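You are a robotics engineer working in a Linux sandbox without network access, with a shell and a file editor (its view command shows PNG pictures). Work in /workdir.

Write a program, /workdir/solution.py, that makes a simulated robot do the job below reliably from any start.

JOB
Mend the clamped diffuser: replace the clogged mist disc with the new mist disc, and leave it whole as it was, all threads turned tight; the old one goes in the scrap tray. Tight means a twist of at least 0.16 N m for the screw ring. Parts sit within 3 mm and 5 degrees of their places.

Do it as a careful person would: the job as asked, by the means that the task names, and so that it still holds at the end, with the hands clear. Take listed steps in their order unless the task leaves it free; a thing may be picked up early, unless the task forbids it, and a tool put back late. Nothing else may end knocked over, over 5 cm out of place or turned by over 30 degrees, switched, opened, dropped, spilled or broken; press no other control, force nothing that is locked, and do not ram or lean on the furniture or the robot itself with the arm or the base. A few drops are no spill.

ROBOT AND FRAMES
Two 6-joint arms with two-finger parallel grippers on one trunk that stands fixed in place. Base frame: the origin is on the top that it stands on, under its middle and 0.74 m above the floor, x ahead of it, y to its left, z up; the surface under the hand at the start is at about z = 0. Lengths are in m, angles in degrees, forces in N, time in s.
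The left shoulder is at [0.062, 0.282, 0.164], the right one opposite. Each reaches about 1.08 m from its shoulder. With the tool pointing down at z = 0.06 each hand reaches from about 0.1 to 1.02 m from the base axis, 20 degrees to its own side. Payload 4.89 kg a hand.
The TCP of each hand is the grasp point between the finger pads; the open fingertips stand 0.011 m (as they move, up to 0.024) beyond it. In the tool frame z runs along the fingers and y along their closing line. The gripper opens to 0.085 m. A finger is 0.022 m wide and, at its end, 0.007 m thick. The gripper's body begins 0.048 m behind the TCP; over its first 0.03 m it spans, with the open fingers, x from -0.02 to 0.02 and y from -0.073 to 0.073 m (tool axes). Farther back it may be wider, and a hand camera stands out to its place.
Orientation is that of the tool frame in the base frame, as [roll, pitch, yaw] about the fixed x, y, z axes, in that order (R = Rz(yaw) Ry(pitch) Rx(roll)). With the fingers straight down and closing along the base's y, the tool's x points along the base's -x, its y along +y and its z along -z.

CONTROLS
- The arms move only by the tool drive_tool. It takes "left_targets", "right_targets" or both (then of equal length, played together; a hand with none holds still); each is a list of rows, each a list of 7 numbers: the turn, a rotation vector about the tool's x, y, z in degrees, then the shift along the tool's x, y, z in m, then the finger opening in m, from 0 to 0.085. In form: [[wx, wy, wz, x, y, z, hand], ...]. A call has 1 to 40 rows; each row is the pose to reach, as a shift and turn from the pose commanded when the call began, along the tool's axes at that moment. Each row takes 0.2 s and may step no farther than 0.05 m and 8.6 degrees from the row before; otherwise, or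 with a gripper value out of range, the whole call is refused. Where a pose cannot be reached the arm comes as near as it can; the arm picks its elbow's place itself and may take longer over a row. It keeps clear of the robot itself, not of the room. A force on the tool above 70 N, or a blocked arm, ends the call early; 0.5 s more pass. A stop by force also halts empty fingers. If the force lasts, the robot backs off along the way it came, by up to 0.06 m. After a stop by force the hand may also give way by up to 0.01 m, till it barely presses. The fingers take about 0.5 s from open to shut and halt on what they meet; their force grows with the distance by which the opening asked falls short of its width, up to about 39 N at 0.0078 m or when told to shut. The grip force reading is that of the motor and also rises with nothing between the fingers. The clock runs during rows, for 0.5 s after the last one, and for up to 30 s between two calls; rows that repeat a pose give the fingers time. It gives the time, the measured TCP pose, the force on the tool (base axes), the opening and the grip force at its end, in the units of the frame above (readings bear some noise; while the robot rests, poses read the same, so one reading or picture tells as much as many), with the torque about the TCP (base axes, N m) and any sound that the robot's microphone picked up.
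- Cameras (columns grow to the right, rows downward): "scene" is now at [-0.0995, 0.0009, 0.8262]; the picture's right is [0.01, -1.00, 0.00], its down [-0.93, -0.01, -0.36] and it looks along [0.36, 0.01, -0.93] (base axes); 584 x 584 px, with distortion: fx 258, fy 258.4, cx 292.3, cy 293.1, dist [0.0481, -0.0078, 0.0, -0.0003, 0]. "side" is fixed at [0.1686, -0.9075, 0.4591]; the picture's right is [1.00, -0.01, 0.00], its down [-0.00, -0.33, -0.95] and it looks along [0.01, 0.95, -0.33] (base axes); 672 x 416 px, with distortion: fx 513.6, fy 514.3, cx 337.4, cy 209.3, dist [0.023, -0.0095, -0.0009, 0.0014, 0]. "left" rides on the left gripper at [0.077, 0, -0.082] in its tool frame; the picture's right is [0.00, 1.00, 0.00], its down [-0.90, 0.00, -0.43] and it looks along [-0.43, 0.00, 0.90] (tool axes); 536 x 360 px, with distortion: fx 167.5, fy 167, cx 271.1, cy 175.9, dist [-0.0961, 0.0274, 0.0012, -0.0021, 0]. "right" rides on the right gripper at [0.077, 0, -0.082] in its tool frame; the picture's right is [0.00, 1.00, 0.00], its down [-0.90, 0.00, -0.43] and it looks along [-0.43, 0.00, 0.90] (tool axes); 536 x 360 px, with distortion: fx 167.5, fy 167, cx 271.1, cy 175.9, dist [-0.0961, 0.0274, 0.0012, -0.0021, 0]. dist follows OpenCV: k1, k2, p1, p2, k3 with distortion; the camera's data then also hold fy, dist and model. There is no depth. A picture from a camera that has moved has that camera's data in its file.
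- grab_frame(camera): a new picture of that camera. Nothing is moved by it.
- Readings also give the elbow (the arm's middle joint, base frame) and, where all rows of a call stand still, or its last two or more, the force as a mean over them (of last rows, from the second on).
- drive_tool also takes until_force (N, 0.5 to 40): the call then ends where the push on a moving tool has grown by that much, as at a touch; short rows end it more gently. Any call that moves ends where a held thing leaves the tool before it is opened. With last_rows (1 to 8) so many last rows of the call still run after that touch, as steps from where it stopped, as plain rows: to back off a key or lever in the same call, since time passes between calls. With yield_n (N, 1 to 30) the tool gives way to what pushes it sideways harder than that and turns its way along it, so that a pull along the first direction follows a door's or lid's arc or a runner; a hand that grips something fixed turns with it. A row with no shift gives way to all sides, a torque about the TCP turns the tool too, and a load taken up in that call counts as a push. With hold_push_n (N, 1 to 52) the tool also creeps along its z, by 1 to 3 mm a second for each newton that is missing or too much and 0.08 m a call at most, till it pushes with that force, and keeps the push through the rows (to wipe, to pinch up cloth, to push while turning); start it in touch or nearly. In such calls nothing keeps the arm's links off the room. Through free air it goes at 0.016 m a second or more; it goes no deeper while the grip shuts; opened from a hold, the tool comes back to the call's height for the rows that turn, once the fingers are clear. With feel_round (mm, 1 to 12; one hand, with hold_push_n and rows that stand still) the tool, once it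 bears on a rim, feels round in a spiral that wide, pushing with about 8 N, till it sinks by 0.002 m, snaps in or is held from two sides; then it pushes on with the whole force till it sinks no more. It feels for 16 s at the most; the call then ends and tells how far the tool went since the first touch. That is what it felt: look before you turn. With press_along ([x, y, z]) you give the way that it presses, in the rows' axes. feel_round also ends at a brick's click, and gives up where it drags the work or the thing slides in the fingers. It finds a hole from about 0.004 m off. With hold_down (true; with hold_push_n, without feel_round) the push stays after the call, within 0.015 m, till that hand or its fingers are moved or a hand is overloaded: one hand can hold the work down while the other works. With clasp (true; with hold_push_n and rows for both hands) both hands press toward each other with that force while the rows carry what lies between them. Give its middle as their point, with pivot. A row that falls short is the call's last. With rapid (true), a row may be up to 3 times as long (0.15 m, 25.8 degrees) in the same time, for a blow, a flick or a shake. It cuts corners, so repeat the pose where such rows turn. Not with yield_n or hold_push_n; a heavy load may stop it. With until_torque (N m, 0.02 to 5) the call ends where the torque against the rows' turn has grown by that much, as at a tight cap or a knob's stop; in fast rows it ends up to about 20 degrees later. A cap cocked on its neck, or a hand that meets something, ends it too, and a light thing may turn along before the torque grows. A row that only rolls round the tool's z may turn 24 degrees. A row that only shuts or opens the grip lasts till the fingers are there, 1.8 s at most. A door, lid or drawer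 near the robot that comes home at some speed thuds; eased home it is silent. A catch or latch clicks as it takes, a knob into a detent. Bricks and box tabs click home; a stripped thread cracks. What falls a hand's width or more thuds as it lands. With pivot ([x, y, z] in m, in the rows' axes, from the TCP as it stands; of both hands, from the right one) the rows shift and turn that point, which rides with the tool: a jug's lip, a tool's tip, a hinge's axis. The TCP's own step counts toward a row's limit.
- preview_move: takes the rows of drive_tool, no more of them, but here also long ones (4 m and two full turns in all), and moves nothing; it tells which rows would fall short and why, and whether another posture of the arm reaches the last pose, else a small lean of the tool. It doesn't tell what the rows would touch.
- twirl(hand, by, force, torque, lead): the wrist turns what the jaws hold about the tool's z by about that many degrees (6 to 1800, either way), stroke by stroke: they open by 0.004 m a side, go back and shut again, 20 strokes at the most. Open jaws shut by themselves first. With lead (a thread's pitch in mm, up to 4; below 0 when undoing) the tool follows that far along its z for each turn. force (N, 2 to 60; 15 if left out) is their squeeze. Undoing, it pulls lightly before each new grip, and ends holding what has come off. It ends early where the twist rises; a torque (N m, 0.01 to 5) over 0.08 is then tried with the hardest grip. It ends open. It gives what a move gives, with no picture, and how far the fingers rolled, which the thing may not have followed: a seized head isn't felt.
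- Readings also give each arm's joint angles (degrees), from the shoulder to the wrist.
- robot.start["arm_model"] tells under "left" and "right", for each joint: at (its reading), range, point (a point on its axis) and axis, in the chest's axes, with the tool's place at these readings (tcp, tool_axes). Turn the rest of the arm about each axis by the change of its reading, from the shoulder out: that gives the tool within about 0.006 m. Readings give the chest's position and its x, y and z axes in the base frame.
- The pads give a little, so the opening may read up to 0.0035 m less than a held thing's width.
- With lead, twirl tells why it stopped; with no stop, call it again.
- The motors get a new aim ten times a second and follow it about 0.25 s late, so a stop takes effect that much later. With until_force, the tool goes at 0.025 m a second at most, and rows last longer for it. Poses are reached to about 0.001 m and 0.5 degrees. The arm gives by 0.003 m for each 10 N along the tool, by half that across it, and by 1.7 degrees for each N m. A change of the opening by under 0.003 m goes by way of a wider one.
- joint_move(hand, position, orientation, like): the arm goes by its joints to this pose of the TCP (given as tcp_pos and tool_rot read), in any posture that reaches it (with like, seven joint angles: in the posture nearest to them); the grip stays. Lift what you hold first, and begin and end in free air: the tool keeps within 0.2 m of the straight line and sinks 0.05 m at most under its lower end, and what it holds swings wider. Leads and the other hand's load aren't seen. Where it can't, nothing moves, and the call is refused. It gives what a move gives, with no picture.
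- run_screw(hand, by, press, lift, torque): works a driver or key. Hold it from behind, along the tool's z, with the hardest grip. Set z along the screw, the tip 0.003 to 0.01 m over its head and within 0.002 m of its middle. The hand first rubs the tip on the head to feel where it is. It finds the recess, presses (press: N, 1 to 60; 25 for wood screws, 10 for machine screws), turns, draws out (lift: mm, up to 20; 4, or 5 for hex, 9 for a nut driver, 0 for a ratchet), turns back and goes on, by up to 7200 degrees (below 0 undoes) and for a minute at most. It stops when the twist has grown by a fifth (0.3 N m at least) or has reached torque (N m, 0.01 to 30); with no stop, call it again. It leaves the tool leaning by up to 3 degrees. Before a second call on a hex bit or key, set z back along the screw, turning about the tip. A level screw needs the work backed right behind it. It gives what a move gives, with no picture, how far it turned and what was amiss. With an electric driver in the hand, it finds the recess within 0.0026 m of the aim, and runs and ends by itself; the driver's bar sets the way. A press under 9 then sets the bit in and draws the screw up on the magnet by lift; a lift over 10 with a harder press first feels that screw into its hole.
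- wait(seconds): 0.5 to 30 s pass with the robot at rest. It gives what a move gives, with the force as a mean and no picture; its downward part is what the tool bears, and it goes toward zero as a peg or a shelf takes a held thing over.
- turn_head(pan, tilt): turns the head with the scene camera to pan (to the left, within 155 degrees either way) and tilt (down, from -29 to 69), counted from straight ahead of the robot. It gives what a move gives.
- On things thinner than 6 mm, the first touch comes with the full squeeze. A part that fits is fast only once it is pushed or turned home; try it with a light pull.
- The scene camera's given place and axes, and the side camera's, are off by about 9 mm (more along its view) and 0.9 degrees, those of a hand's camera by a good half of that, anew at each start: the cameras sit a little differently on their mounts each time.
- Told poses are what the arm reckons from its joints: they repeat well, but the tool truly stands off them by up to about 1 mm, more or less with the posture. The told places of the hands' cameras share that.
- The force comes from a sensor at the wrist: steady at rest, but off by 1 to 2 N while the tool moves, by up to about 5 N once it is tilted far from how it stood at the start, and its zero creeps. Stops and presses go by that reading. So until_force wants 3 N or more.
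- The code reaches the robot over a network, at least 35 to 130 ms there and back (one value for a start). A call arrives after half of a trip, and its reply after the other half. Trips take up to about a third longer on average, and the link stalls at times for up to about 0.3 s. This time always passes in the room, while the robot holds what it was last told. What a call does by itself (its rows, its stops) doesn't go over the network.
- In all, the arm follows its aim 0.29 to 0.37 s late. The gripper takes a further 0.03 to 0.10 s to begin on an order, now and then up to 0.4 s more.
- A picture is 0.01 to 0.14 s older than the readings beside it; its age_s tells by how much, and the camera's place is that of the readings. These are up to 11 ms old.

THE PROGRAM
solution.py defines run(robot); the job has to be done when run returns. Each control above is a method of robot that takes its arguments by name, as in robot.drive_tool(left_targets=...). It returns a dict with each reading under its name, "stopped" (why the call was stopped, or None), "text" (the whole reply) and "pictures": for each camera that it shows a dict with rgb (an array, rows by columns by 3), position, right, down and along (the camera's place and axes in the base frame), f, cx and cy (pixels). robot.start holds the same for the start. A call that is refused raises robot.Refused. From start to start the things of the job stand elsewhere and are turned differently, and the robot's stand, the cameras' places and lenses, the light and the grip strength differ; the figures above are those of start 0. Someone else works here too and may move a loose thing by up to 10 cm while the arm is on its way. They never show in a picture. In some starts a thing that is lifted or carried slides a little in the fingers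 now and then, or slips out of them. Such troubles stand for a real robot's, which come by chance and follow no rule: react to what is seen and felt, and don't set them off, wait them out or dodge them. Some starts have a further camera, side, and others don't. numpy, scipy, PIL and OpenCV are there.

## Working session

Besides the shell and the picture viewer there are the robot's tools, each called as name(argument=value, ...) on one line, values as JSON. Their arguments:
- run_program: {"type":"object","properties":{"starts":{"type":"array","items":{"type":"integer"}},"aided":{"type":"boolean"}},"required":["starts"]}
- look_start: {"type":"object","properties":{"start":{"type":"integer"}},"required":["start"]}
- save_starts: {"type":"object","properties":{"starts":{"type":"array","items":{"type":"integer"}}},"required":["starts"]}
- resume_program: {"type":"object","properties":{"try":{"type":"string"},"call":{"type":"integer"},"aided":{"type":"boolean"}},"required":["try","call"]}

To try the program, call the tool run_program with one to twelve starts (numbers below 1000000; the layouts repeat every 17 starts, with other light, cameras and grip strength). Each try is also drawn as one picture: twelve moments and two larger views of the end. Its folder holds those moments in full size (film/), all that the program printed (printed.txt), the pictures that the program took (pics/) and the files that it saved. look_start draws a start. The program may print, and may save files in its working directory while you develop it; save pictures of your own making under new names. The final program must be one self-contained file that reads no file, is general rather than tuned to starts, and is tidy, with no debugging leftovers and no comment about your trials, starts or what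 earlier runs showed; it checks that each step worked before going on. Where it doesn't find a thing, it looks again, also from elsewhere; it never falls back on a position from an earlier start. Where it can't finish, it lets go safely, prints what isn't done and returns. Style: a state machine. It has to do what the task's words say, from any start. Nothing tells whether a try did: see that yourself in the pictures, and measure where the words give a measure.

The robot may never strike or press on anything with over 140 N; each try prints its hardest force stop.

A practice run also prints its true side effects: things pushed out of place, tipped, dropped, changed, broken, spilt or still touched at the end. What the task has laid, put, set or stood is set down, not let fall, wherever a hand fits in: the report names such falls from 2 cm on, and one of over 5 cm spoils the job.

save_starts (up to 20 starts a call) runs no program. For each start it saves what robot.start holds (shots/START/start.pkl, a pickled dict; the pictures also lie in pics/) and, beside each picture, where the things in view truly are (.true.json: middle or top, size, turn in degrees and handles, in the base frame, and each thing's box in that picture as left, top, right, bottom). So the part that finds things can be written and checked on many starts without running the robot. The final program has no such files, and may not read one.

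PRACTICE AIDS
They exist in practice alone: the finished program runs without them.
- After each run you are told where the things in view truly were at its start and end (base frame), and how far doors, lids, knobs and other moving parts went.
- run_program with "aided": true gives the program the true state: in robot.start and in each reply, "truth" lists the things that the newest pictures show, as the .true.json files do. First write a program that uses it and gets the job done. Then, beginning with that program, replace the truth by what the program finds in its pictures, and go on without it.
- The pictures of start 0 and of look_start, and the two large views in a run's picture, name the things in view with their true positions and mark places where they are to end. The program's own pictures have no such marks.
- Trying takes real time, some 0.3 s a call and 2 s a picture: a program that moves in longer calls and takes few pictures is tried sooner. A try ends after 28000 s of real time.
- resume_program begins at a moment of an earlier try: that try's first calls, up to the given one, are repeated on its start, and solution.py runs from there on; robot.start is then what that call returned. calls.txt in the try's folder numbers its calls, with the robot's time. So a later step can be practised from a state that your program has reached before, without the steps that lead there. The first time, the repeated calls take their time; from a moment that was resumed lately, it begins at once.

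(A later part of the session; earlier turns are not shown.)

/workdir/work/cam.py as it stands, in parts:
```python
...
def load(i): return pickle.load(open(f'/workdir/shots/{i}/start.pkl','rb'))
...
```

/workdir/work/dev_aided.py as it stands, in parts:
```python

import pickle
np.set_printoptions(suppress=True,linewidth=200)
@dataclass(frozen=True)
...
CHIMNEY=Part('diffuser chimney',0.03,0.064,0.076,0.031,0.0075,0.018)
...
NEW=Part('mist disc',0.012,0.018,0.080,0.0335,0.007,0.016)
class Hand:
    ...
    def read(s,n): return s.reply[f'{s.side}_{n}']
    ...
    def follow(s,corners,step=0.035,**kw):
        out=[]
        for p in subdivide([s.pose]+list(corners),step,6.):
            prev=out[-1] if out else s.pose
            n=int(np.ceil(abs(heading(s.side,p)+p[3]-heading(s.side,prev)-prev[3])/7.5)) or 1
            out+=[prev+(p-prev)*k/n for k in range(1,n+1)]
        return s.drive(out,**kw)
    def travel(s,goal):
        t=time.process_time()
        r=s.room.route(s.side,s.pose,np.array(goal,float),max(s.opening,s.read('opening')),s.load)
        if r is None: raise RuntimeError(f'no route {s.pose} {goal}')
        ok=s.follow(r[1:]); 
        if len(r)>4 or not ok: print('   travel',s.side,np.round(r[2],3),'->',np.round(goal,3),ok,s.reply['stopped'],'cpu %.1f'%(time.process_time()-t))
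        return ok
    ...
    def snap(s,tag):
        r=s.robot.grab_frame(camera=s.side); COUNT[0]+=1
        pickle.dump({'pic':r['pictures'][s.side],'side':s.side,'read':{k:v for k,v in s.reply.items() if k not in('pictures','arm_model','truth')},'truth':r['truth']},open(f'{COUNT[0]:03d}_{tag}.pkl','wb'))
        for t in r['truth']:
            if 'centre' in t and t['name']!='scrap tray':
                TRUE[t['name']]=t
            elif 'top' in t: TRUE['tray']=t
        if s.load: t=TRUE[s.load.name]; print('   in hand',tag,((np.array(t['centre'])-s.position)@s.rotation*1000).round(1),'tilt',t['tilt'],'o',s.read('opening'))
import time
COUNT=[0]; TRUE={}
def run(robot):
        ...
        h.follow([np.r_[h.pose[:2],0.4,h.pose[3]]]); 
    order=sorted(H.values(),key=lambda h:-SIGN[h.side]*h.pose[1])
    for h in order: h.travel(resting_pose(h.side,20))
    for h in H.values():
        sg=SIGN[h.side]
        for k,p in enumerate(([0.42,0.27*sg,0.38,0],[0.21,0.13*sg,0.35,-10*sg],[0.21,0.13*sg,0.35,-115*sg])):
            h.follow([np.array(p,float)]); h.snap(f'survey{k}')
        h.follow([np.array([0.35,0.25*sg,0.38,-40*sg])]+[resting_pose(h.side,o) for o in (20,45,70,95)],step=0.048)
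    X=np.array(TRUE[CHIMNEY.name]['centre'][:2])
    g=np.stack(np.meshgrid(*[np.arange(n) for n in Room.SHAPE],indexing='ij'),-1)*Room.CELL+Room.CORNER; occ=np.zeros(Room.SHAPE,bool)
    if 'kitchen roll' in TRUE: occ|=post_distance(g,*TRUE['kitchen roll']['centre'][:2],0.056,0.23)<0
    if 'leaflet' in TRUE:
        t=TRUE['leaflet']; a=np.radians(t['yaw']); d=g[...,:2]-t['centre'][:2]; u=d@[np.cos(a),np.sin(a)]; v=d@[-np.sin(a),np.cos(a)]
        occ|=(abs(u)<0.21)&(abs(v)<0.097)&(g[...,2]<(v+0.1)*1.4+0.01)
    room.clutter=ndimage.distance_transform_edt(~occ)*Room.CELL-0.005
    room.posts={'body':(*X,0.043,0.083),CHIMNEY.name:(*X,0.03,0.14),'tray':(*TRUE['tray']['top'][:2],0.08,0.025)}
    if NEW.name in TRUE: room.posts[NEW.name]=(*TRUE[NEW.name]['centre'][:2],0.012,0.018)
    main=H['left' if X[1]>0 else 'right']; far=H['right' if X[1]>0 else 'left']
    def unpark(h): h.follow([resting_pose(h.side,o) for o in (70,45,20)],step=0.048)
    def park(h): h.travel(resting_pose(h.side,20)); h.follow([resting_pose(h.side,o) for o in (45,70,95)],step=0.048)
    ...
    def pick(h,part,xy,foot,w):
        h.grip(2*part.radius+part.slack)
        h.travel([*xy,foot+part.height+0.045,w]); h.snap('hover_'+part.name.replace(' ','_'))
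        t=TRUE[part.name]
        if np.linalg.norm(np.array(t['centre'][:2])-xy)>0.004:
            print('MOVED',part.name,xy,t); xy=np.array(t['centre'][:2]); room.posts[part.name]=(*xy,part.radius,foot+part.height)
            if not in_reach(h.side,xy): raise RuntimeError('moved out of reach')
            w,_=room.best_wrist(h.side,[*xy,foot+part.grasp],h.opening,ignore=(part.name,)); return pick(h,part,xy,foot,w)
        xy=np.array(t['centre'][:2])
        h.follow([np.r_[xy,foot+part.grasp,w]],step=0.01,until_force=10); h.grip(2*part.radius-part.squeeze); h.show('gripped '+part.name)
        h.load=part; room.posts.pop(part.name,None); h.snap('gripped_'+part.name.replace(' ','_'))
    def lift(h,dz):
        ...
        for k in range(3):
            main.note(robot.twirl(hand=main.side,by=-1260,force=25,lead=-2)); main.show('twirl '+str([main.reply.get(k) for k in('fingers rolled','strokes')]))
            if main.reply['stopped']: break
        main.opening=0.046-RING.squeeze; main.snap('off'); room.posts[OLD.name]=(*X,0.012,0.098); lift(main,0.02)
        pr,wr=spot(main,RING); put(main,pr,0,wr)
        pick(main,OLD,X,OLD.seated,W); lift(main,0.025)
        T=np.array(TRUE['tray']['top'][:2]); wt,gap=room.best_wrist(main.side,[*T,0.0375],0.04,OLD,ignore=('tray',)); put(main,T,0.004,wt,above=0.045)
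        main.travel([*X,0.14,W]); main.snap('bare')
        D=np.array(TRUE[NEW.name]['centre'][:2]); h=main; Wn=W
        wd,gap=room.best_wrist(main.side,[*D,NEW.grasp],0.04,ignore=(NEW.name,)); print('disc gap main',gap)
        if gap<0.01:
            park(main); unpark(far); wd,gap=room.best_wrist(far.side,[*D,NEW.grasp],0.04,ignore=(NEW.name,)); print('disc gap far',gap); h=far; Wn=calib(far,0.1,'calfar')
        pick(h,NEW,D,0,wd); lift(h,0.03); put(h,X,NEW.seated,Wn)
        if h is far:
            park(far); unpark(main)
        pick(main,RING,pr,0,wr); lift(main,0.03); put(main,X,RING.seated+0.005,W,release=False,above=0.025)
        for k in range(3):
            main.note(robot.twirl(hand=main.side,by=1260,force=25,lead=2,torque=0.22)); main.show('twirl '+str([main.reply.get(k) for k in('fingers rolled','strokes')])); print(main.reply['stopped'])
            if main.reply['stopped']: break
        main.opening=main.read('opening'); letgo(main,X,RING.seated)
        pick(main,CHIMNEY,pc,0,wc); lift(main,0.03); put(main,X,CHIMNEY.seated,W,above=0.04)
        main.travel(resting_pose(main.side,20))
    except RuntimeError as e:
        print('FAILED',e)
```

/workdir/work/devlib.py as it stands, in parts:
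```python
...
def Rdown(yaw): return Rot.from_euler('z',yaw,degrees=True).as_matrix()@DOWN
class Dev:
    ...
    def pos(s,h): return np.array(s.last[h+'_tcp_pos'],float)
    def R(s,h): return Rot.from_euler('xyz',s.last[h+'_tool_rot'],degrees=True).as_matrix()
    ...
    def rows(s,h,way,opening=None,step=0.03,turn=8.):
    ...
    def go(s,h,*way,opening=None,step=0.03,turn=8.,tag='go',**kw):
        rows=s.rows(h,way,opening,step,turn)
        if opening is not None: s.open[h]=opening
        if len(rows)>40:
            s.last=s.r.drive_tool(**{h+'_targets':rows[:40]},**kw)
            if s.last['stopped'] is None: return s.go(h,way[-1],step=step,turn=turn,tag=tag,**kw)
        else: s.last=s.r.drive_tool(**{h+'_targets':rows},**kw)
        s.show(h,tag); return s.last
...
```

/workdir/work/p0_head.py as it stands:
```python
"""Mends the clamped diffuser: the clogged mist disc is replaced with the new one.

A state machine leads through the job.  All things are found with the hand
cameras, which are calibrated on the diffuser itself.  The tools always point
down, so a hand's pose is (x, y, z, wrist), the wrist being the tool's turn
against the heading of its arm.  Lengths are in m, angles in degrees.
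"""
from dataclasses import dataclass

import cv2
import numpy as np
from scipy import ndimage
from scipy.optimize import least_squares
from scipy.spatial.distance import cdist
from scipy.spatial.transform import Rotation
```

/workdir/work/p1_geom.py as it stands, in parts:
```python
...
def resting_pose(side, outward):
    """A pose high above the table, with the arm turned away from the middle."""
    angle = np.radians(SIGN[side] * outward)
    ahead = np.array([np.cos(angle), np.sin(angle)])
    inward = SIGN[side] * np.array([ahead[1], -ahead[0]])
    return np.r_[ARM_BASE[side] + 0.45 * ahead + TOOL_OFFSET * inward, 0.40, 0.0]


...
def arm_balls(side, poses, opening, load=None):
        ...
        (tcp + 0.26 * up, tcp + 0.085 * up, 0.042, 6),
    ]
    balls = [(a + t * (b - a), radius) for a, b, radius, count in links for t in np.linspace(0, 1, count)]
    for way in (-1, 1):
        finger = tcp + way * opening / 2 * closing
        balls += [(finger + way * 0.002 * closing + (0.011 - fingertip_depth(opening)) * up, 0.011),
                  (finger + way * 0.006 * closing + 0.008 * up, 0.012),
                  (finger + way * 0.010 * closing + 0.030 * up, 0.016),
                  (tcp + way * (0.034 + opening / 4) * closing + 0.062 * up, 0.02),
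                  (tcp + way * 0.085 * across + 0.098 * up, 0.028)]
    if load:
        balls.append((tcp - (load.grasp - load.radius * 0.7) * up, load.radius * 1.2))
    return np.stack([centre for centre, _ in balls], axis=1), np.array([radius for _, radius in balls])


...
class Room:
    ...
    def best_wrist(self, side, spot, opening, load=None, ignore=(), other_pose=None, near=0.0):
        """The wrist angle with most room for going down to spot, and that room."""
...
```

```bash
cd /workdir; for s in 3 4; do grep -n -A14 "disc gap main" runs/008_start$s/printed.txt | cut -c1-170 | head -9; done; echo; grep -E "in hand|down, " runs/008_start1/printed.txt | cut -c1-75 | head -24;  grep -E "twirl" runs/008_start*/printed.txt | cut -c1-60
```

```text
32:disc gap main -1.0
33-   !! short by [-0.0012  0.0026 -0.0016] []
34-   !! short by [-0.0031 -0.0025  0.0008] []
35-disc gap far -0.0018465225844816503
36-wrist right 15.0 0.02520790957014478
37-   travel right [0.14  0.1   0.14  0.397] -> [ 0.07  0.1   0.14 45.  ] True None cpu 0.0
38-   !! short by [-0.0001 -0.0143  0.0774] ['right hand out of reach, approached as far as the arm can: row 13 (row 13: the arm would meet the other arm; short by 0.014 
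39-   !! short by [-0.0002 -0.0144  0.107 ] ['right hand out of reach, approached as far as the arm can: row 1 (row 1: the arm would meet the other arm; short by 0.01 m a
40-gripped mist disc right t 303.6 [ 0.0628  0.2836  0.1404 65.5   ] F [0.3, -0.5, -0.5] M [0.08, 0.02, -0.01] o 0.0169 g 0.1 
37:disc gap main -1.0
38-   travel right [ 0.22  -0.2    0.4    0.291] -> [ 0.529 -0.448  0.4    0.   ] True None cpu 0.0
39-disc gap far -0.03997440536942442
40-wrist left 0.0 0.0402526881723526
41-   !! short by [-0.0031  0.0006  0.001 ] []
42-   !! short by [0.0476 0.0649 0.0773] ['left hand out of reach, approached as far as the arm can: row 25 (row 25: the arm would meet the other arm; short by 0.004 m an
43-   travel left [ 0.4   -0.2    0.14  38.672] -> [  0.264  -0.387   0.063 -30.   ] True None cpu 0.5
44-   !! short by [0.0477 0.0647 0.1068] ['left hand out of reach, approached as far as the arm can: row 1 (row 1: the arm would meet the other arm; short by 0.01 m and 2
45-gripped mist disc left t 304.9 [ 0.3117 -0.3223  0.1403 -6.    ] F [0.5, 0.4, 0.2] M [-0.04, 0.08, 0.0] o 0.0168 g 0.1 

   in hand gripped_diffuser_chimney [-0.1  0.7 -0.2] tilt 0 o 0.0595
   in hand lifted_diffuser_chimney [-0.6  0.1 -0.6] tilt 0 o 0.0595
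   in hand over_diffuser_chimney [-1.1  0.  -0.2] tilt 0 o 0.0595
down, left 0.7 left t 103.7 [ 0.2529  0.0971  0.0317 -0.3   ] F [-0.4, -0.8
   in hand down_diffuser_chimney [-0.1 -0.  -0.3] tilt 0 o 0.0595
   in hand gripped_screw_ring [ 0.1  0.3 17.7] tilt 0 o 0.0456
   in hand off [-1.  -0.6 18.2] tilt 1 o 0.0456
   in hand lifted_screw_ring [-0.6 -0.6 18.4] tilt 0 o 0.0456
   in hand over_screw_ring [-1.6  0.7 18.1] tilt 0 o 0.0456
down, left 0.9 left t 221.4 [  0.1902  -0.0716   0.0294 -29.8   ] F [0.2, -
   in hand down_screw_ring [-1.4  0.9 18.4] tilt 0 o 0.0456
   in hand gripped_clogged_mist_disc [-0.5  0.5 24.5] tilt 0 o 0.0236
   in hand lifted_clogged_mist_disc [-0.5  0.7 24.1] tilt 0 o 0.0236
   in hand over_clogged_mist_disc [-0.8 -0.1 24.5] tilt 0 o 0.0236
down, left -0.4 left t 242.7 [ 0.1696 -0.2302  0.0371 -0.1   ] F [-0.7, 0.0
   in hand down_clogged_mist_disc [-0.8 -0.  24.1] tilt 0 o 0.0236
   in hand gripped_mist_disc [ 0.5  0.7 24.8] tilt 0 o 0.0236
   in hand lifted_mist_disc [-0.4 -0.1 24.9] tilt 0 o 0.0236
   in hand over_mist_disc [ 0.1  0.5 27.2] tilt 0 o 0.0236
down, left 2.3 right t 309.1 [ 0.1196  0.05    0.1158 -0.3   ] F [-0.5, 0.7
down, left 2.3 right t 310.4 [ 0.1197  0.0498  0.1158 -0.    ] F [-0.2, 0.1
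down, left 2.3 right t 311.7 [0.1196 0.05   0.1158 0.2   ] F [-0.1, 0.4, 0.
   in hand down_mist_disc [-0.2 -0.3 26.8] tilt 0 o 0.0236
   in hand gripped_screw_ring [ 0.1 -0.1 17.8] tilt 0 o 0.0456
runs/008_start1/printed.txt:twirl [-930.0, 6] left t 189.3 [
runs/008_start1/printed.txt:twirl [-180.0, 2] left t 207.9 [
runs/008_start1/printed.txt:twirl [990.0, 7] left t 418.8 [ 
runs/008_start1/printed.txt:twirl [102.0, 3] left t 444.8 [ 
runs/008_start12/printed.txt:twirl [-870.0, 6] left t 182.6 
runs/008_start12/printed.txt:twirl [-360.0, 3] left t 215.9 
runs/008_start12/printed.txt:twirl [1050.0, 7] left t 361.5 
runs/008_start12/printed.txt:twirl [37.0, 2] left t 385.4 [ 
runs/008_start3/printed.txt:twirl [-870.0, 6] left t 180.7 [
runs/008_start3/printed.txt:twirl [-360.0, 3] left t 213.5 [
runs/008_start3/printed.txt:twirl [1050.0, 7] left t 422.8 [
runs/008_start3/printed.txt:twirl [19.0, 2] left t 445.8 [ 0
runs/008_start4/printed.txt:twirl [-870.0, 6] right t 181.4 
runs/008_start4/printed.txt:twirl [-360.0, 3] right t 215.0 
runs/008_start4/printed.txt:twirl [1050.0, 7] right t 423.7 
runs/008_start4/printed.txt:twirl [17.0, 2] right t 446.2 [ 
```

```bash
cd /workdir/work; python3 -c "
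from cam import *
ims=[]
for i,c,b in ((4,'side',(130,10,330,160)),(7,'side',(420,0,620,150)),(9,'scene',(300,240,500,440)),(8,'side',(40,60,260,225)),(1,'scene',(70,0,230,130))):
    im=load(i)['pictures'][c]['rgb'][b[1]:b[3],b[0]:b[2],::-1]
    im=(255*(im/255.)**0.55).astype(np.uint8)
    ims.append(cv2.resize(im,(int(im.shape[1]*330/im.shape[0]),330),interpolation=cv2.INTER_CUBIC))
cv2.imwrite('v.png',np.hstack(ims))"
cat devlib.py - > ../solution.py <<'E'
def run(robot):
    d=Dev(robot); L='left'; R='right'
    d.go(L,(0.45,0.55,0.4,30),(0.35,0.78,0.4,60)); d.go(L,(0.155,0.88,0.4,95))
    d.go(R,(0.3,0.1,0.38,40),(0.1,0.22,0.3,75))
    f=open('log.txt','w')
    def test(X,Y,yaw,tilt,o=0.04):
        p0,R0=d.pos(R),d.R(R); M=Rdown(yaw)@Rot.from_euler('y',tilt,degrees=True).as_matrix()
        rv=Rot.from_matrix(R0.T@M).as_rotvec(degrees=True); rows=[]
        for P in (p0,[X,Y-0.04,0.2],np.array([X,Y,0.033])-0.05*M[:,2],[X,Y,0.033]): rows.append([float(v) for v in (*rv,*(R0.T@(P-p0)),o)])
        t=robot.preview_move(right_targets=rows)['text']; print(Y,yaw,tilt,o,t[:300],file=f)
        return 'ok' if 'every row' in t else t.split('short by ')[1][:5]+('' if 'other arm' in t else '?')
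    for Y in (0.298,0.285,0.273,0.26):
        print(Y,[(yaw,test(0.063,Y,yaw,0)) for yaw in (0,20,45,70,90,110,135,160,180,-45,-90)])
    for tilt in (-30,-20,-10,10,20,30):
        print('tilt',tilt,[(yaw,test(0.063,0.298,yaw,tilt)) for yaw in (45,70,90,110,135,-90)])
E
```

```text
(no output)
```

View /workdir/work/v.png

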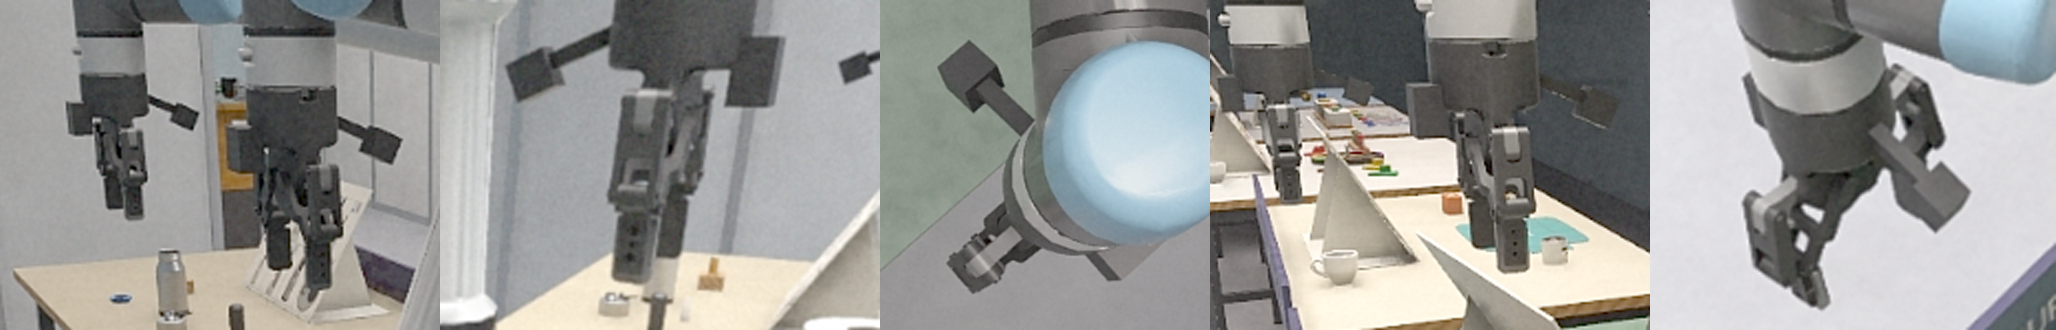

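run_program(starts=[3], aided=true)

```text
start 3: the program ran to its end; ended at 15 s after 83 calls; force stops 0; side effects: none; picture: runs/009_start3/film.png
truly, at the start (base frame, m): mist disc middle [0.063, 0.298, 0.009], turned -77.0 degrees; screw ring middle [0.07, 0.1, 0.09], turned -90.0 degrees; diffuser chimney middle [0.07, 0.1, 0.108], turned -90.0 degrees; clogged mist disc middle [0.07, 0.1, 0.089], turned -90.0 degrees; scrap tray top [0.12, -0.18, 0.004], turned -94.0 degrees; kitchen roll middle [0.46, 0.41, 0.115], turned -50.0 degrees; leaflet middle [0.339, 0.022, 0.133], turned -105.0 degrees
truly, at the end (base frame, m): mist disc middle [0.063, 0.298, 0.009], turned -77.0 degrees; screw ring middle [0.07, 0.1, 0.09], turned -90.0 degrees; diffuser chimney middle [0.07, 0.1, 0.108], turned -90.0 degrees; clogged mist disc middle [0.07, 0.1, 0.089], turned -90.0 degrees; scrap tray top [0.12, -0.18, 0.004], turned -94.0 degrees; leaflet middle [0.339, 0.022, 0.133], turned -105.0 degrees; kitchen roll middle [0.46, 0.41, 0.115], turned -50.0 degrees
go left t 3.3 pos [0.3492, 0.7801, 0.4001] rot [-179.6, -0.1, -120.0] F [0.6, 0.0, -0.2] M [0.01, 0.07, -0.02] open 0.0853 gf 0.2 j [-68.3, -6.1, 0.0, 87.9, 81.6, 89.7, -8.3] stop None pics []
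go left t 5.6 pos [0.1553, 0.8795, 0.4012] rot [179.7, 0.1, -85.2] F [0.7, -0.4, -0.5] M [0.09, 0.11, -0.01] open 0.0853 gf 0.0 j [-94.7, -5.2, 0.0, 87.0, 82.0, 90.3, 0.1] stop None pics []
go right t 9.1 pos [0.0999, 0.2191, 0.2998] rot [-179.8, -0.2, -105.0] F [0.3, -0.5, -1.0] M [0.07, 0.01, 0.0] open 0.0853 gf 0.0 j [74.4, 18.7, 0.0, 74.9, 93.4, 90.2, -0.5] stop None pics []
0.298 [(0, '0.093'), (20, '0.081'), (45, '0.027'), (70, '0.037'), (90, '0.036'), (110, '0.036'), (135, '0.054'), (160, '0.091'), (180, '0.091'), (-45, '0.054'), (-90, '0.075')]
0.285 [(0, '0.068'), (20, '0.054'), (45, '0.006?'), (70, '0.008'), (90, '0.004'), (110, '0.005'), (135, '0.005?'), (160, '0.067'), (180, '0.067'), (-45, '0.005?'), (-90, '0.063')]
0.273 [(0, '0.028'), (20, '0.022'), (45, '0.015?'), (70, 'ok'), (90, 'ok'), (110, 'ok'), (135, '0.01 ?'), (160, '0.024'), (180, '0.028'), (-45, '0.009?'), (-90, '0.049')]
0.26 [(0, '0.015?'), (20, '0.015?'), (45, 'ok'), (70, 'ok'), (90, 'ok'), (110, 'ok'), (135, 'ok'), (160, '0.009?'), (180, '0.015?'), (-45, 'ok'), (-90, '0.032')]
tilt -30 [(45, '0.005?'), (70, '0.014?'), (90, 'ok'), (110, '0.004?'), (135, '0.048?'), (-90, '0.0 m')]
tilt -20 [(45, '0.008?'), (70, '0.018?'), (90, 'ok'), (110, 'ok'), (135, '0.004?'), (-90, '0.0 m')]
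tilt -10 [(45, '0.008?'), (70, '0.025?'), (90, 'ok'), (110, 'ok'), (135, '0.005?'), (-90, '0.107')]
tilt 10 [(45, '0.055'), (70, '0.07 '), (90, '0.107'), (110, '0.065'), (135, '0.08 '), (-90, '0.044')]
tilt 20 [(45, '0.0 m'), (70, '0.0 m'), (90, '0.0 m'), (110, '0.0 m'), (135, '0.0 m'), (-90, '0.042')]
tilt 30 [(45, '0.0 m'), (70, '0.0 m'), (90, '0.0 m'), (110, '0.0 m'), (135, '0.0 m'), (-90, 'ok')]
```

```bash
cd /workdir/work; python3 - <<'E'
s=open('p1_geom.py').read()
s=s.replace("""                  (tcp + way * (0.034 + opening / 4) * closing + 0.062 * up, 0.02),
                  (tcp + way * 0.085 * across + 0.098 * up, 0.028)]
""","""                  (tcp + way * (0.034 + opening / 4) * closing + 0.062 * up, 0.02)]
    balls += [(tcp - 0.085 * across + 0.098 * up, 0.026), (tcp + 0.034 * across + 0.075 * up, 0.026)]
""")
open('p1_geom.py','w').write(s)
s=open('dev_aided.py').read()
s=s.replace("import pickle\n","import pickle,builtins\nLOG=open('log.txt','w')\ndef print(*a): builtins.print(*a,file=LOG,flush=True)\n",1)
s=s.replace("print('FAILED',e)","print('FAILED',e); builtins.print(str(e)[:150])")
s=s.replace("""            park(main); unpark(far); wd,gap=room.best_wrist(far.side,[*D,NEW.grasp],0.04,ignore=(NEW.name,)); print('disc gap far',gap); h=far;""",
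"""            outs=(20,45,70,95,120,145); gaps=[room.best_wrist(far.side,[*D,NEW.grasp],0.04,ignore=(NEW.name,),other_pose=resting_pose(main.side,o)) for o in outs]; print(gaps)
            k=int(np.argmax([min(g[1],0.035)-0.001*i for i,g in enumerate(gaps)])); wd=gaps[k][0]
            main.travel(resting_pose(main.side,20)); main.follow([resting_pose(main.side,o) for o in outs[:k+1]],step=0.048); unpark(far); h=far;""")
s=s.replace("park(far); unpark(main)","park(far); main.follow([resting_pose(main.side,o) for o in outs[:k+1][::-1]],step=0.048)")
s=s.replace("""        h.load=part; room.posts.pop""","""        if h.read('grip_force')<5: h.snap('missed'); raise RuntimeError(f'MISSED {TRUE[part.name]}')
        h.load=part; room.posts.pop""")
s=s.replace("""        D=np.array(TRUE[NEW.name]['centre'][:2]);""","""        if NEW.name not in TRUE: raise RuntimeError('disc unseen')
        D=np.array(TRUE[NEW.name]['centre'][:2]);""")
s=s.replace("""    X=np.array(TRUE[CHIMNEY.name]['centre'][:2])
""","""    X=np.array(TRUE[CHIMNEY.name]['centre'][:2]); print(TRUE)
""")
s=s.replace("""        if s.load: t=TRUE""","""        for k,t in TRUE.items():
            c=np.array(t.get('centre',t.get('top')))
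            if k in SEEN and np.linalg.norm(c-SEEN[k])>0.004 and not (s.load and s.load.name==k): print('   CHANGED',k,SEEN[k],c,t.get('tilt'),'at',tag,r.get('clock'))
            SEEN[k]=c
        if s.load: t=TRUE""").replace("COUNT=[0];","SEEN={}; COUNT=[0];")
open('dev_aided.py','w').write(s)
E
cat p0_head.py p1_geom.py dev_aided.py > ../solution.py
```

```text
(no output)
```

run_program(starts=[2,5,6,7,8,9,10,11,13,14,15,16], aided=true)

```text
start 2: the program ran to its end; ended at 455 s after 147 calls; force stops 0; side effects: none; picture: runs/010_start2/film.png
truly, at the start (base frame, m): mist disc middle [0.03, 0.195, 0.009], turned -145.0 degrees; screw ring middle [0.12, 0.15, 0.09], turned -90.0 degrees; diffuser chimney middle [0.12, 0.15, 0.108], turned -90.0 degrees; clogged mist disc middle [0.12, 0.15, 0.089], turned -90.0 degrees; scrap tray top [0.17, -0.13, 0.004], turned -94.0 degrees; kitchen roll middle [0.51, 0.46, 0.115], turned -50.0 degrees; leaflet middle [0.402, 0.09, 0.133], turned -101.0 degrees
truly, at the end (base frame, m): mist disc middle [0.12, 0.151, 0.089], turned 100.0 degrees; screw ring middle [0.12, 0.15, 0.09], turned -104.0 degrees; diffuser chimney middle [0.12, 0.15, 0.108], turned -90.0 degrees; clogged mist disc middle [0.17, -0.13, 0.013], turned -106.0 degrees; scrap tray top [0.17, -0.13, 0.004], turned -94.0 degrees; kitchen roll middle [0.51, 0.46, 0.115], turned -50.0 degrees; bean tin middle [0.1, -0.97, 0.025], turned -82.0 degrees

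start 5: the program ran to its end; ended at 290 s after 100 calls; force stops 0; side effects: none; picture: runs/010_start5/film.png
truly, at the start (base frame, m): screw ring middle [0.07, 0.15, 0.09], turned -90.0 degrees; diffuser chimney middle [0.07, 0.15, 0.108], turned -90.0 degrees; clogged mist disc middle [0.07, 0.15, 0.089], turned -90.0 degrees; scrap tray top [0.12, -0.13, 0.004], turned -94.0 degrees; kitchen roll middle [0.46, 0.46, 0.115], turned -50.0 degrees
truly, at the end (base frame, m): mist disc middle [0.133, 0.311, 0.009], turned -174.0 degrees; screw ring middle [0.14, 0.029, 0.011], turned -62.0 degrees; diffuser chimney middle [0.174, 0.187, 0.032], turned -50.0 degrees; clogged mist disc middle [0.119, -0.13, 0.013], turned -132.0 degrees; scrap tray top [0.12, -0.131, 0.004], turned -94.0 degrees; leaflet middle [0.325, 0.086, 0.133], turned -100.0 degrees; kitchen roll middle [0.46, 0.46, 0.115], turned -50.0 degrees
MISSED {'name': 'mist disc', 'centre': [0.133, 0.311, 0.009], 'size': [0.024, 0.024, 0.018], 'yaw': -174.0, 'tilt': 0, 'foot_top_z': [0.0, 0.018]}

start 6: the program ran to its end; ended at 464 s after 149 calls; force stops 0; side effects: none; picture: runs/010_start6/film.png
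truly, at the start (base frame, m): mist disc middle [0.221, 0.249, 0.009], turned -121.0 degrees; screw ring middle [0.12, 0.05, 0.09], turned -90.0 degrees; diffuser chimney middle [0.12, 0.05, 0.108], turned -90.0 degrees; clogged mist disc middle [0.12, 0.05, 0.089], turned -90.0 degrees; scrap tray top [0.17, -0.23, 0.004], turned -94.0 degrees; kitchen roll middle [0.51, 0.36, 0.115], turned -50.0 degrees; leaflet middle [0.387, -0.033, 0.133], turned -80.0 degrees
truly, at the end (base frame, m): mist disc middle [0.12, 0.05, 0.089], turned -120.0 degrees; screw ring middle [0.12, 0.05, 0.09], turned 78.0 degrees; diffuser chimney middle [0.12, 0.049, 0.108], turned -89.0 degrees; clogged mist disc middle [0.171, -0.23, 0.013], turned -39.0 degrees; scrap tray top [0.17, -0.23, 0.004], turned -94.0 degrees; kitchen roll middle [0.51, 0.36, 0.115], turned -50.0 degrees; bean tin middle [0.1, -1.07, 0.025], turned -82.0 degrees

start 7: the program ran to its end; ended at 468 s after 147 calls; force stops 0; side effects: none; picture: runs/010_start7/film.png
truly, at the start (base frame, m): mist disc middle [0.181, 0.289, 0.009], turned 125.0 degrees; diffuser chimney middle [0.12, 0.15, 0.108], turned -90.0 degrees; scrap tray top [0.17, -0.13, 0.004], turned -94.0 degrees; kitchen roll middle [0.51, 0.46, 0.115], turned -50.0 degrees; leaflet middle [0.385, 0.023, 0.133], turned -94.0 degrees; scrap tray middle [0.17, -0.13, 0.013], turned -94.0 degrees
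truly, at the end (base frame, m): mist disc middle [0.12, 0.15, 0.089], turned 126.0 degrees; screw ring middle [0.12, 0.15, 0.09], turned -96.0 degrees; diffuser chimney middle [0.12, 0.15, 0.108], turned -88.0 degrees; clogged mist disc middle [0.171, -0.13, 0.013], turned -108.0 degrees; scrap tray top [0.17, -0.13, 0.004], turned -94.0 degrees; kitchen roll middle [0.51, 0.46, 0.115], turned -50.0 degrees; bean tin middle [0.1, -0.97, 0.025], turned -82.0 degrees

start 8: the program ran to its end; ended at 478 s after 155 calls; force stops 0; side effects: none; picture: runs/010_start8/film.png
truly, at the start (base frame, m): mist disc middle [0.108, 0.187, 0.009], turned 56.0 degrees; diffuser chimney middle [0.12, 0.05, 0.108], turned -90.0 degrees; scrap tray top [0.17, -0.23, 0.004], turned -94.0 degrees; kitchen roll middle [0.51, 0.36, 0.115], turned -50.0 degrees; leaflet middle [0.413, 0.041, 0.133], turned -85.0 degrees
truly, at the end (base frame, m): mist disc middle [0.12, 0.05, 0.089], turned 62.0 degrees; screw ring middle [0.12, 0.05, 0.09], turned -14.0 degrees; diffuser chimney middle [0.12, 0.049, 0.108], turned -89.0 degrees; clogged mist disc middle [0.171, -0.231, 0.013], turned -39.0 degrees; scrap tray top [0.17, -0.23, 0.004], turned -94.0 degrees; kitchen roll middle [0.51, 0.36, 0.115], turned -50.0 degrees; bean tin middle [0.1, -1.07, 0.025], turned -82.0 degrees

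start 9: the program ran to its end; ended at 416 s after 133 calls; force stops 0; side effects: none; picture: runs/010_start9/film.png
truly, at the start (base frame, m): mist disc middle [0.219, -0.151, 0.009], turned 22.0 degrees; screw ring middle [0.13, -0.1, 0.09], turned 90.0 degrees; diffuser chimney middle [0.13, -0.1, 0.108], turned 90.0 degrees; clogged mist disc middle [0.13, -0.1, 0.089], turned 90.0 degrees; scrap tray top [0.08, 0.18, 0.004], turned 86.0 degrees
truly, at the end (base frame, m): mist disc middle [0.13, -0.1, 0.089], turned 72.0 degrees; screw ring middle [0.13, -0.1, 0.09], turned 74.0 degrees; diffuser chimney middle [0.13, -0.1, 0.108], turned 89.0 degrees; clogged mist disc middle [0.08, 0.181, 0.013], turned 112.0 degrees; scrap tray top [0.08, 0.18, 0.004], turned 86.0 degrees

start 10: the program ran to its end; ended at 459 s after 147 calls; force stops 0; side effects: none; picture: runs/010_start10/film.png
truly, at the start (base frame, m): mist disc middle [0.076, 0.237, 0.009], turned -123.0 degrees; screw ring middle [0.07, 0.1, 0.09], turned -90.0 degrees; diffuser chimney middle [0.07, 0.1, 0.108], turned -90.0 degrees; scrap tray top [0.12, -0.18, 0.004], turned -94.0 degrees; leaflet middle [0.409, 0.035, 0.133], turned -90.0 degrees; kitchen roll middle [0.46, 0.41, 0.115], turned -50.0 degrees
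truly, at the end (base frame, m): mist disc middle [0.07, 0.1, 0.089], turned -96.0 degrees; screw ring middle [0.07, 0.1, 0.09], turned -104.0 degrees; diffuser chimney middle [0.07, 0.099, 0.108], turned -90.0 degrees; clogged mist disc middle [0.121, -0.181, 0.013], turned -98.0 degrees; scrap tray top [0.12, -0.18, 0.004], turned -94.0 degrees; kitchen roll middle [0.46, 0.41, 0.115], turned -50.0 degrees; bean tin middle [0.05, -1.02, 0.025], turned -82.0 degrees

start 11: the program ran to its end; ended at 411 s after 131 calls; force stops 0; side effects: none; picture: runs/010_start11/film.png
truly, at the start (base frame, m): mist disc middle [0.207, 0.1, 0.009], turned -37.0 degrees; screw ring middle [0.12, 0.15, 0.09], turned -90.0 degrees; diffuser chimney middle [0.12, 0.15, 0.108], turned -90.0 degrees; clogged mist disc middle [0.12, 0.15, 0.089], turned -90.0 degrees; scrap tray top [0.17, -0.13, 0.004], turned -94.0 degrees; kitchen roll middle [0.51, 0.46, 0.115], turned -50.0 degrees; leaflet middle [0.422, 0.102, 0.133], turned -106.0 degrees
truly, at the end (base frame, m): mist disc middle [0.12, 0.149, 0.089], turned -88.0 degrees; screw ring middle [0.12, 0.15, 0.09], turned -104.0 degrees; diffuser chimney middle [0.121, 0.15, 0.108], turned -90.0 degrees; clogged mist disc middle [0.172, -0.131, 0.013], turned -107.0 degrees; scrap tray top [0.17, -0.13, 0.004], turned -94.0 degrees; kitchen roll middle [0.51, 0.46, 0.115], turned -50.0 degrees; bean tin middle [0.1, -0.97, 0.025], turned -82.0 degrees

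start 13: the program ran to its end; ended at 472 s after 149 calls; force stops 0; side effects: none; picture: runs/010_start13/film.png
truly, at the start (base frame, m): mist disc middle [0.063, 0.273, 0.009], turned -20.0 degrees; diffuser chimney middle [0.12, 0.05, 0.108], turned -90.0 degrees; scrap tray top [0.17, -0.23, 0.004], turned -94.0 degrees; kitchen roll middle [0.51, 0.36, 0.115], turned -50.0 degrees; leaflet middle [0.393, -0.024, 0.133], turned -84.0 degrees
truly, at the end (base frame, m): mist disc middle [0.121, 0.05, 0.089], turned -3.0 degrees; screw ring middle [0.12, 0.05, 0.09], turned 78.0 degrees; diffuser chimney middle [0.12, 0.049, 0.108], turned -89.0 degrees; clogged mist disc middle [0.169, -0.231, 0.013], turned -39.0 degrees; scrap tray top [0.17, -0.23, 0.004], turned -94.0 degrees; kitchen roll middle [0.51, 0.36, 0.115], turned -50.0 degrees; bean tin middle [0.1, -1.07, 0.025], turned -82.0 degrees

start 14: the program ran to its end; ended at 469 s after 152 calls; force stops 0; side effects: none; picture: runs/010_start14/film.png
truly, at the start (base frame, m): mist disc middle [0.154, 0.218, 0.009], turned -180.0 degrees; screw ring middle [0.12, 0.05, 0.09], turned -90.0 degrees; diffuser chimney middle [0.12, 0.05, 0.108], turned -90.0 degrees; clogged mist disc middle [0.12, 0.05, 0.089], turned -90.0 degrees; scrap tray top [0.17, -0.23, 0.004], turned -94.0 degrees; kitchen roll middle [0.51, 0.36, 0.115], turned -50.0 degrees; leaflet middle [0.394, 0.027, 0.133], turned -91.0 degrees
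truly, at the end (base frame, m): mist disc middle [0.121, 0.05, 0.089], turned 175.0 degrees; screw ring middle [0.12, 0.05, 0.09], turned 79.0 degrees; diffuser chimney middle [0.12, 0.049, 0.108], turned -90.0 degrees; clogged mist disc middle [0.171, -0.231, 0.013], turned -39.0 degrees; scrap tray top [0.17, -0.23, 0.004], turned -94.0 degrees; kitchen roll middle [0.51, 0.36, 0.115], turned -50.0 degrees; bean tin middle [0.1, -1.07, 0.025], turned -82.0 degrees

start 15: the program ran to its end; ended at 467 s after 149 calls; force stops 0; side effects: none; picture: runs/010_start15/film.png
truly, at the start (base frame, m): mist disc middle [0.01, 0.231, 0.009], turned -70.0 degrees; screw ring middle [0.12, 0.05, 0.09], turned -90.0 degrees; diffuser chimney middle [0.12, 0.05, 0.108], turned -90.0 degrees; clogged mist disc middle [0.12, 0.05, 0.089], turned -90.0 degrees; scrap tray top [0.17, -0.23, 0.004], turned -94.0 degrees; kitchen roll middle [0.51, 0.36, 0.115], turned -50.0 degrees; leaflet middle [0.427, -0.046, 0.133], turned -106.0 degrees
truly, at the end (base frame, m): mist disc middle [0.12, 0.051, 0.089], turned -86.0 degrees; screw ring middle [0.12, 0.05, 0.09], turned 80.0 degrees; diffuser chimney middle [0.12, 0.05, 0.108], turned -90.0 degrees; clogged mist disc middle [0.17, -0.231, 0.013], turned -39.0 degrees; scrap tray top [0.17, -0.23, 0.004], turned -94.0 degrees; kitchen roll middle [0.51, 0.36, 0.115], turned -50.0 degrees; bean tin middle [0.1, -1.07, 0.025], turned -82.0 degrees

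start 16: the program ran to its end; ended at 416 s after 136 calls; force stops 0; side effects: none; picture: runs/010_start16/film.png
truly, at the start (base frame, m): mist disc middle [0.243, 0.233, 0.009], turned -71.0 degrees; screw ring middle [0.12, 0.05, 0.09], turned -90.0 degrees; diffuser chimney middle [0.12, 0.05, 0.108], turned -90.0 degrees; clogged mist disc middle [0.12, 0.05, 0.089], turned -90.0 degrees; scrap tray top [0.17, -0.23, 0.004], turned -94.0 degrees; kitchen roll middle [0.51, 0.36, 0.115], turned -50.0 degrees; leaflet middle [0.466, -0.058, 0.133], turned -89.0 degrees
truly, at the end (base frame, m): mist disc middle [0.121, 0.049, 0.089], turned -179.0 degrees; screw ring middle [0.12, 0.05, 0.09], turned 78.0 degrees; diffuser chimney middle [0.119, 0.049, 0.108], turned -90.0 degrees; clogged mist disc middle [0.169, -0.23, 0.013], turned -39.0 degrees; scrap tray top [0.17, -0.23, 0.004], turned -94.0 degrees; kitchen roll middle [0.51, 0.36, 0.115], turned -50.0 degrees; bean tin middle [0.1, -1.07, 0.025], turned -82.0 degrees
```

```bash
cd /workdir; grep -E "CHANGED|MOVED|STOP|FAILED" runs/010_*/log.txt | cut -c6-220
```

```text
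010_start10/log.txt:   CHANGED screw ring [0.07  0.1   0.096] [0.07 0.1  0.09] 0 at placed_screw_ring None
010_start11/log.txt:   CHANGED screw ring [0.12  0.15  0.096] [0.12 0.15 0.09] 0 at placed_screw_ring None
010_start13/log.txt:   CHANGED screw ring [0.12  0.05  0.096] [0.12 0.05 0.09] 0 at placed_screw_ring None
010_start14/log.txt:   CHANGED mist disc [0.154 0.218 0.009] [0.107 0.243 0.009] 0 at hover_mist_disc None
010_start14/log.txt:MOVED mist disc [0.154 0.218] {'name': 'mist disc', 'centre': [0.107, 0.243, 0.009], 'size': [0.024, 0.024, 0.018], 'yaw': -177.0, 'tilt': 0, 'foot_top_z': [0.0, 0.018]}
010_start14/log.txt:   CHANGED screw ring [0.12  0.05  0.096] [0.12 0.05 0.09] 0 at placed_screw_ring None
010_start15/log.txt:   CHANGED screw ring [0.12  0.05  0.096] [0.12 0.05 0.09] 0 at placed_screw_ring None
010_start16/log.txt:   CHANGED mist disc [0.119 0.049 0.094] [0.121 0.049 0.089] 0 at placed_mist_disc None
010_start16/log.txt:   CHANGED screw ring [0.12  0.05  0.096] [0.12 0.05 0.09] 0 at placed_screw_ring None
010_start2/log.txt:   CHANGED screw ring [0.12  0.15  0.096] [0.12 0.15 0.09] 0 at placed_screw_ring None
010_start5/log.txt:FAILED MISSED {'name': 'mist disc', 'centre': [0.133, 0.311, 0.009], 'size': [0.024, 0.024, 0.018], 'yaw': -174.0, 'tilt': 0, 'foot_top_z': [0.0, 0.018]}
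010_start6/log.txt:   CHANGED screw ring [0.12  0.05  0.096] [0.12 0.05 0.09] 0 at placed_screw_ring None
010_start7/log.txt:   CHANGED screw ring [0.12  0.15  0.096] [0.12 0.15 0.09] 0 at placed_screw_ring None
010_start8/log.txt:   CHANGED mist disc [0.108 0.187 0.009] [0.066 0.241 0.009] 0 at hover_mist_disc None
010_start8/log.txt:MOVED mist disc [0.108 0.187] {'name': 'mist disc', 'centre': [0.066, 0.241, 0.009], 'size': [0.024, 0.024, 0.018], 'yaw': 61.0, 'tilt': 0, 'foot_top_z': [0.0, 0.018]}
010_start8/log.txt:   CHANGED mist disc [0.066 0.241 0.009] [0.048 0.263 0.009] 0 at hover_mist_disc None
010_start8/log.txt:MOVED mist disc [0.066 0.241] {'name': 'mist disc', 'centre': [0.048, 0.263, 0.009], 'size': [0.024, 0.024, 0.018], 'yaw': 61.0, 'tilt': 0, 'foot_top_z': [0.0, 0.018]}
010_start8/log.txt:   CHANGED screw ring [0.12  0.049 0.098] [0.12 0.05 0.09] 0 at placed_screw_ring None
010_start9/log.txt:   CHANGED screw ring [ 0.13  -0.1    0.096] [ 0.13 -0.1   0.09] 0 at placed_screw_ring None
```

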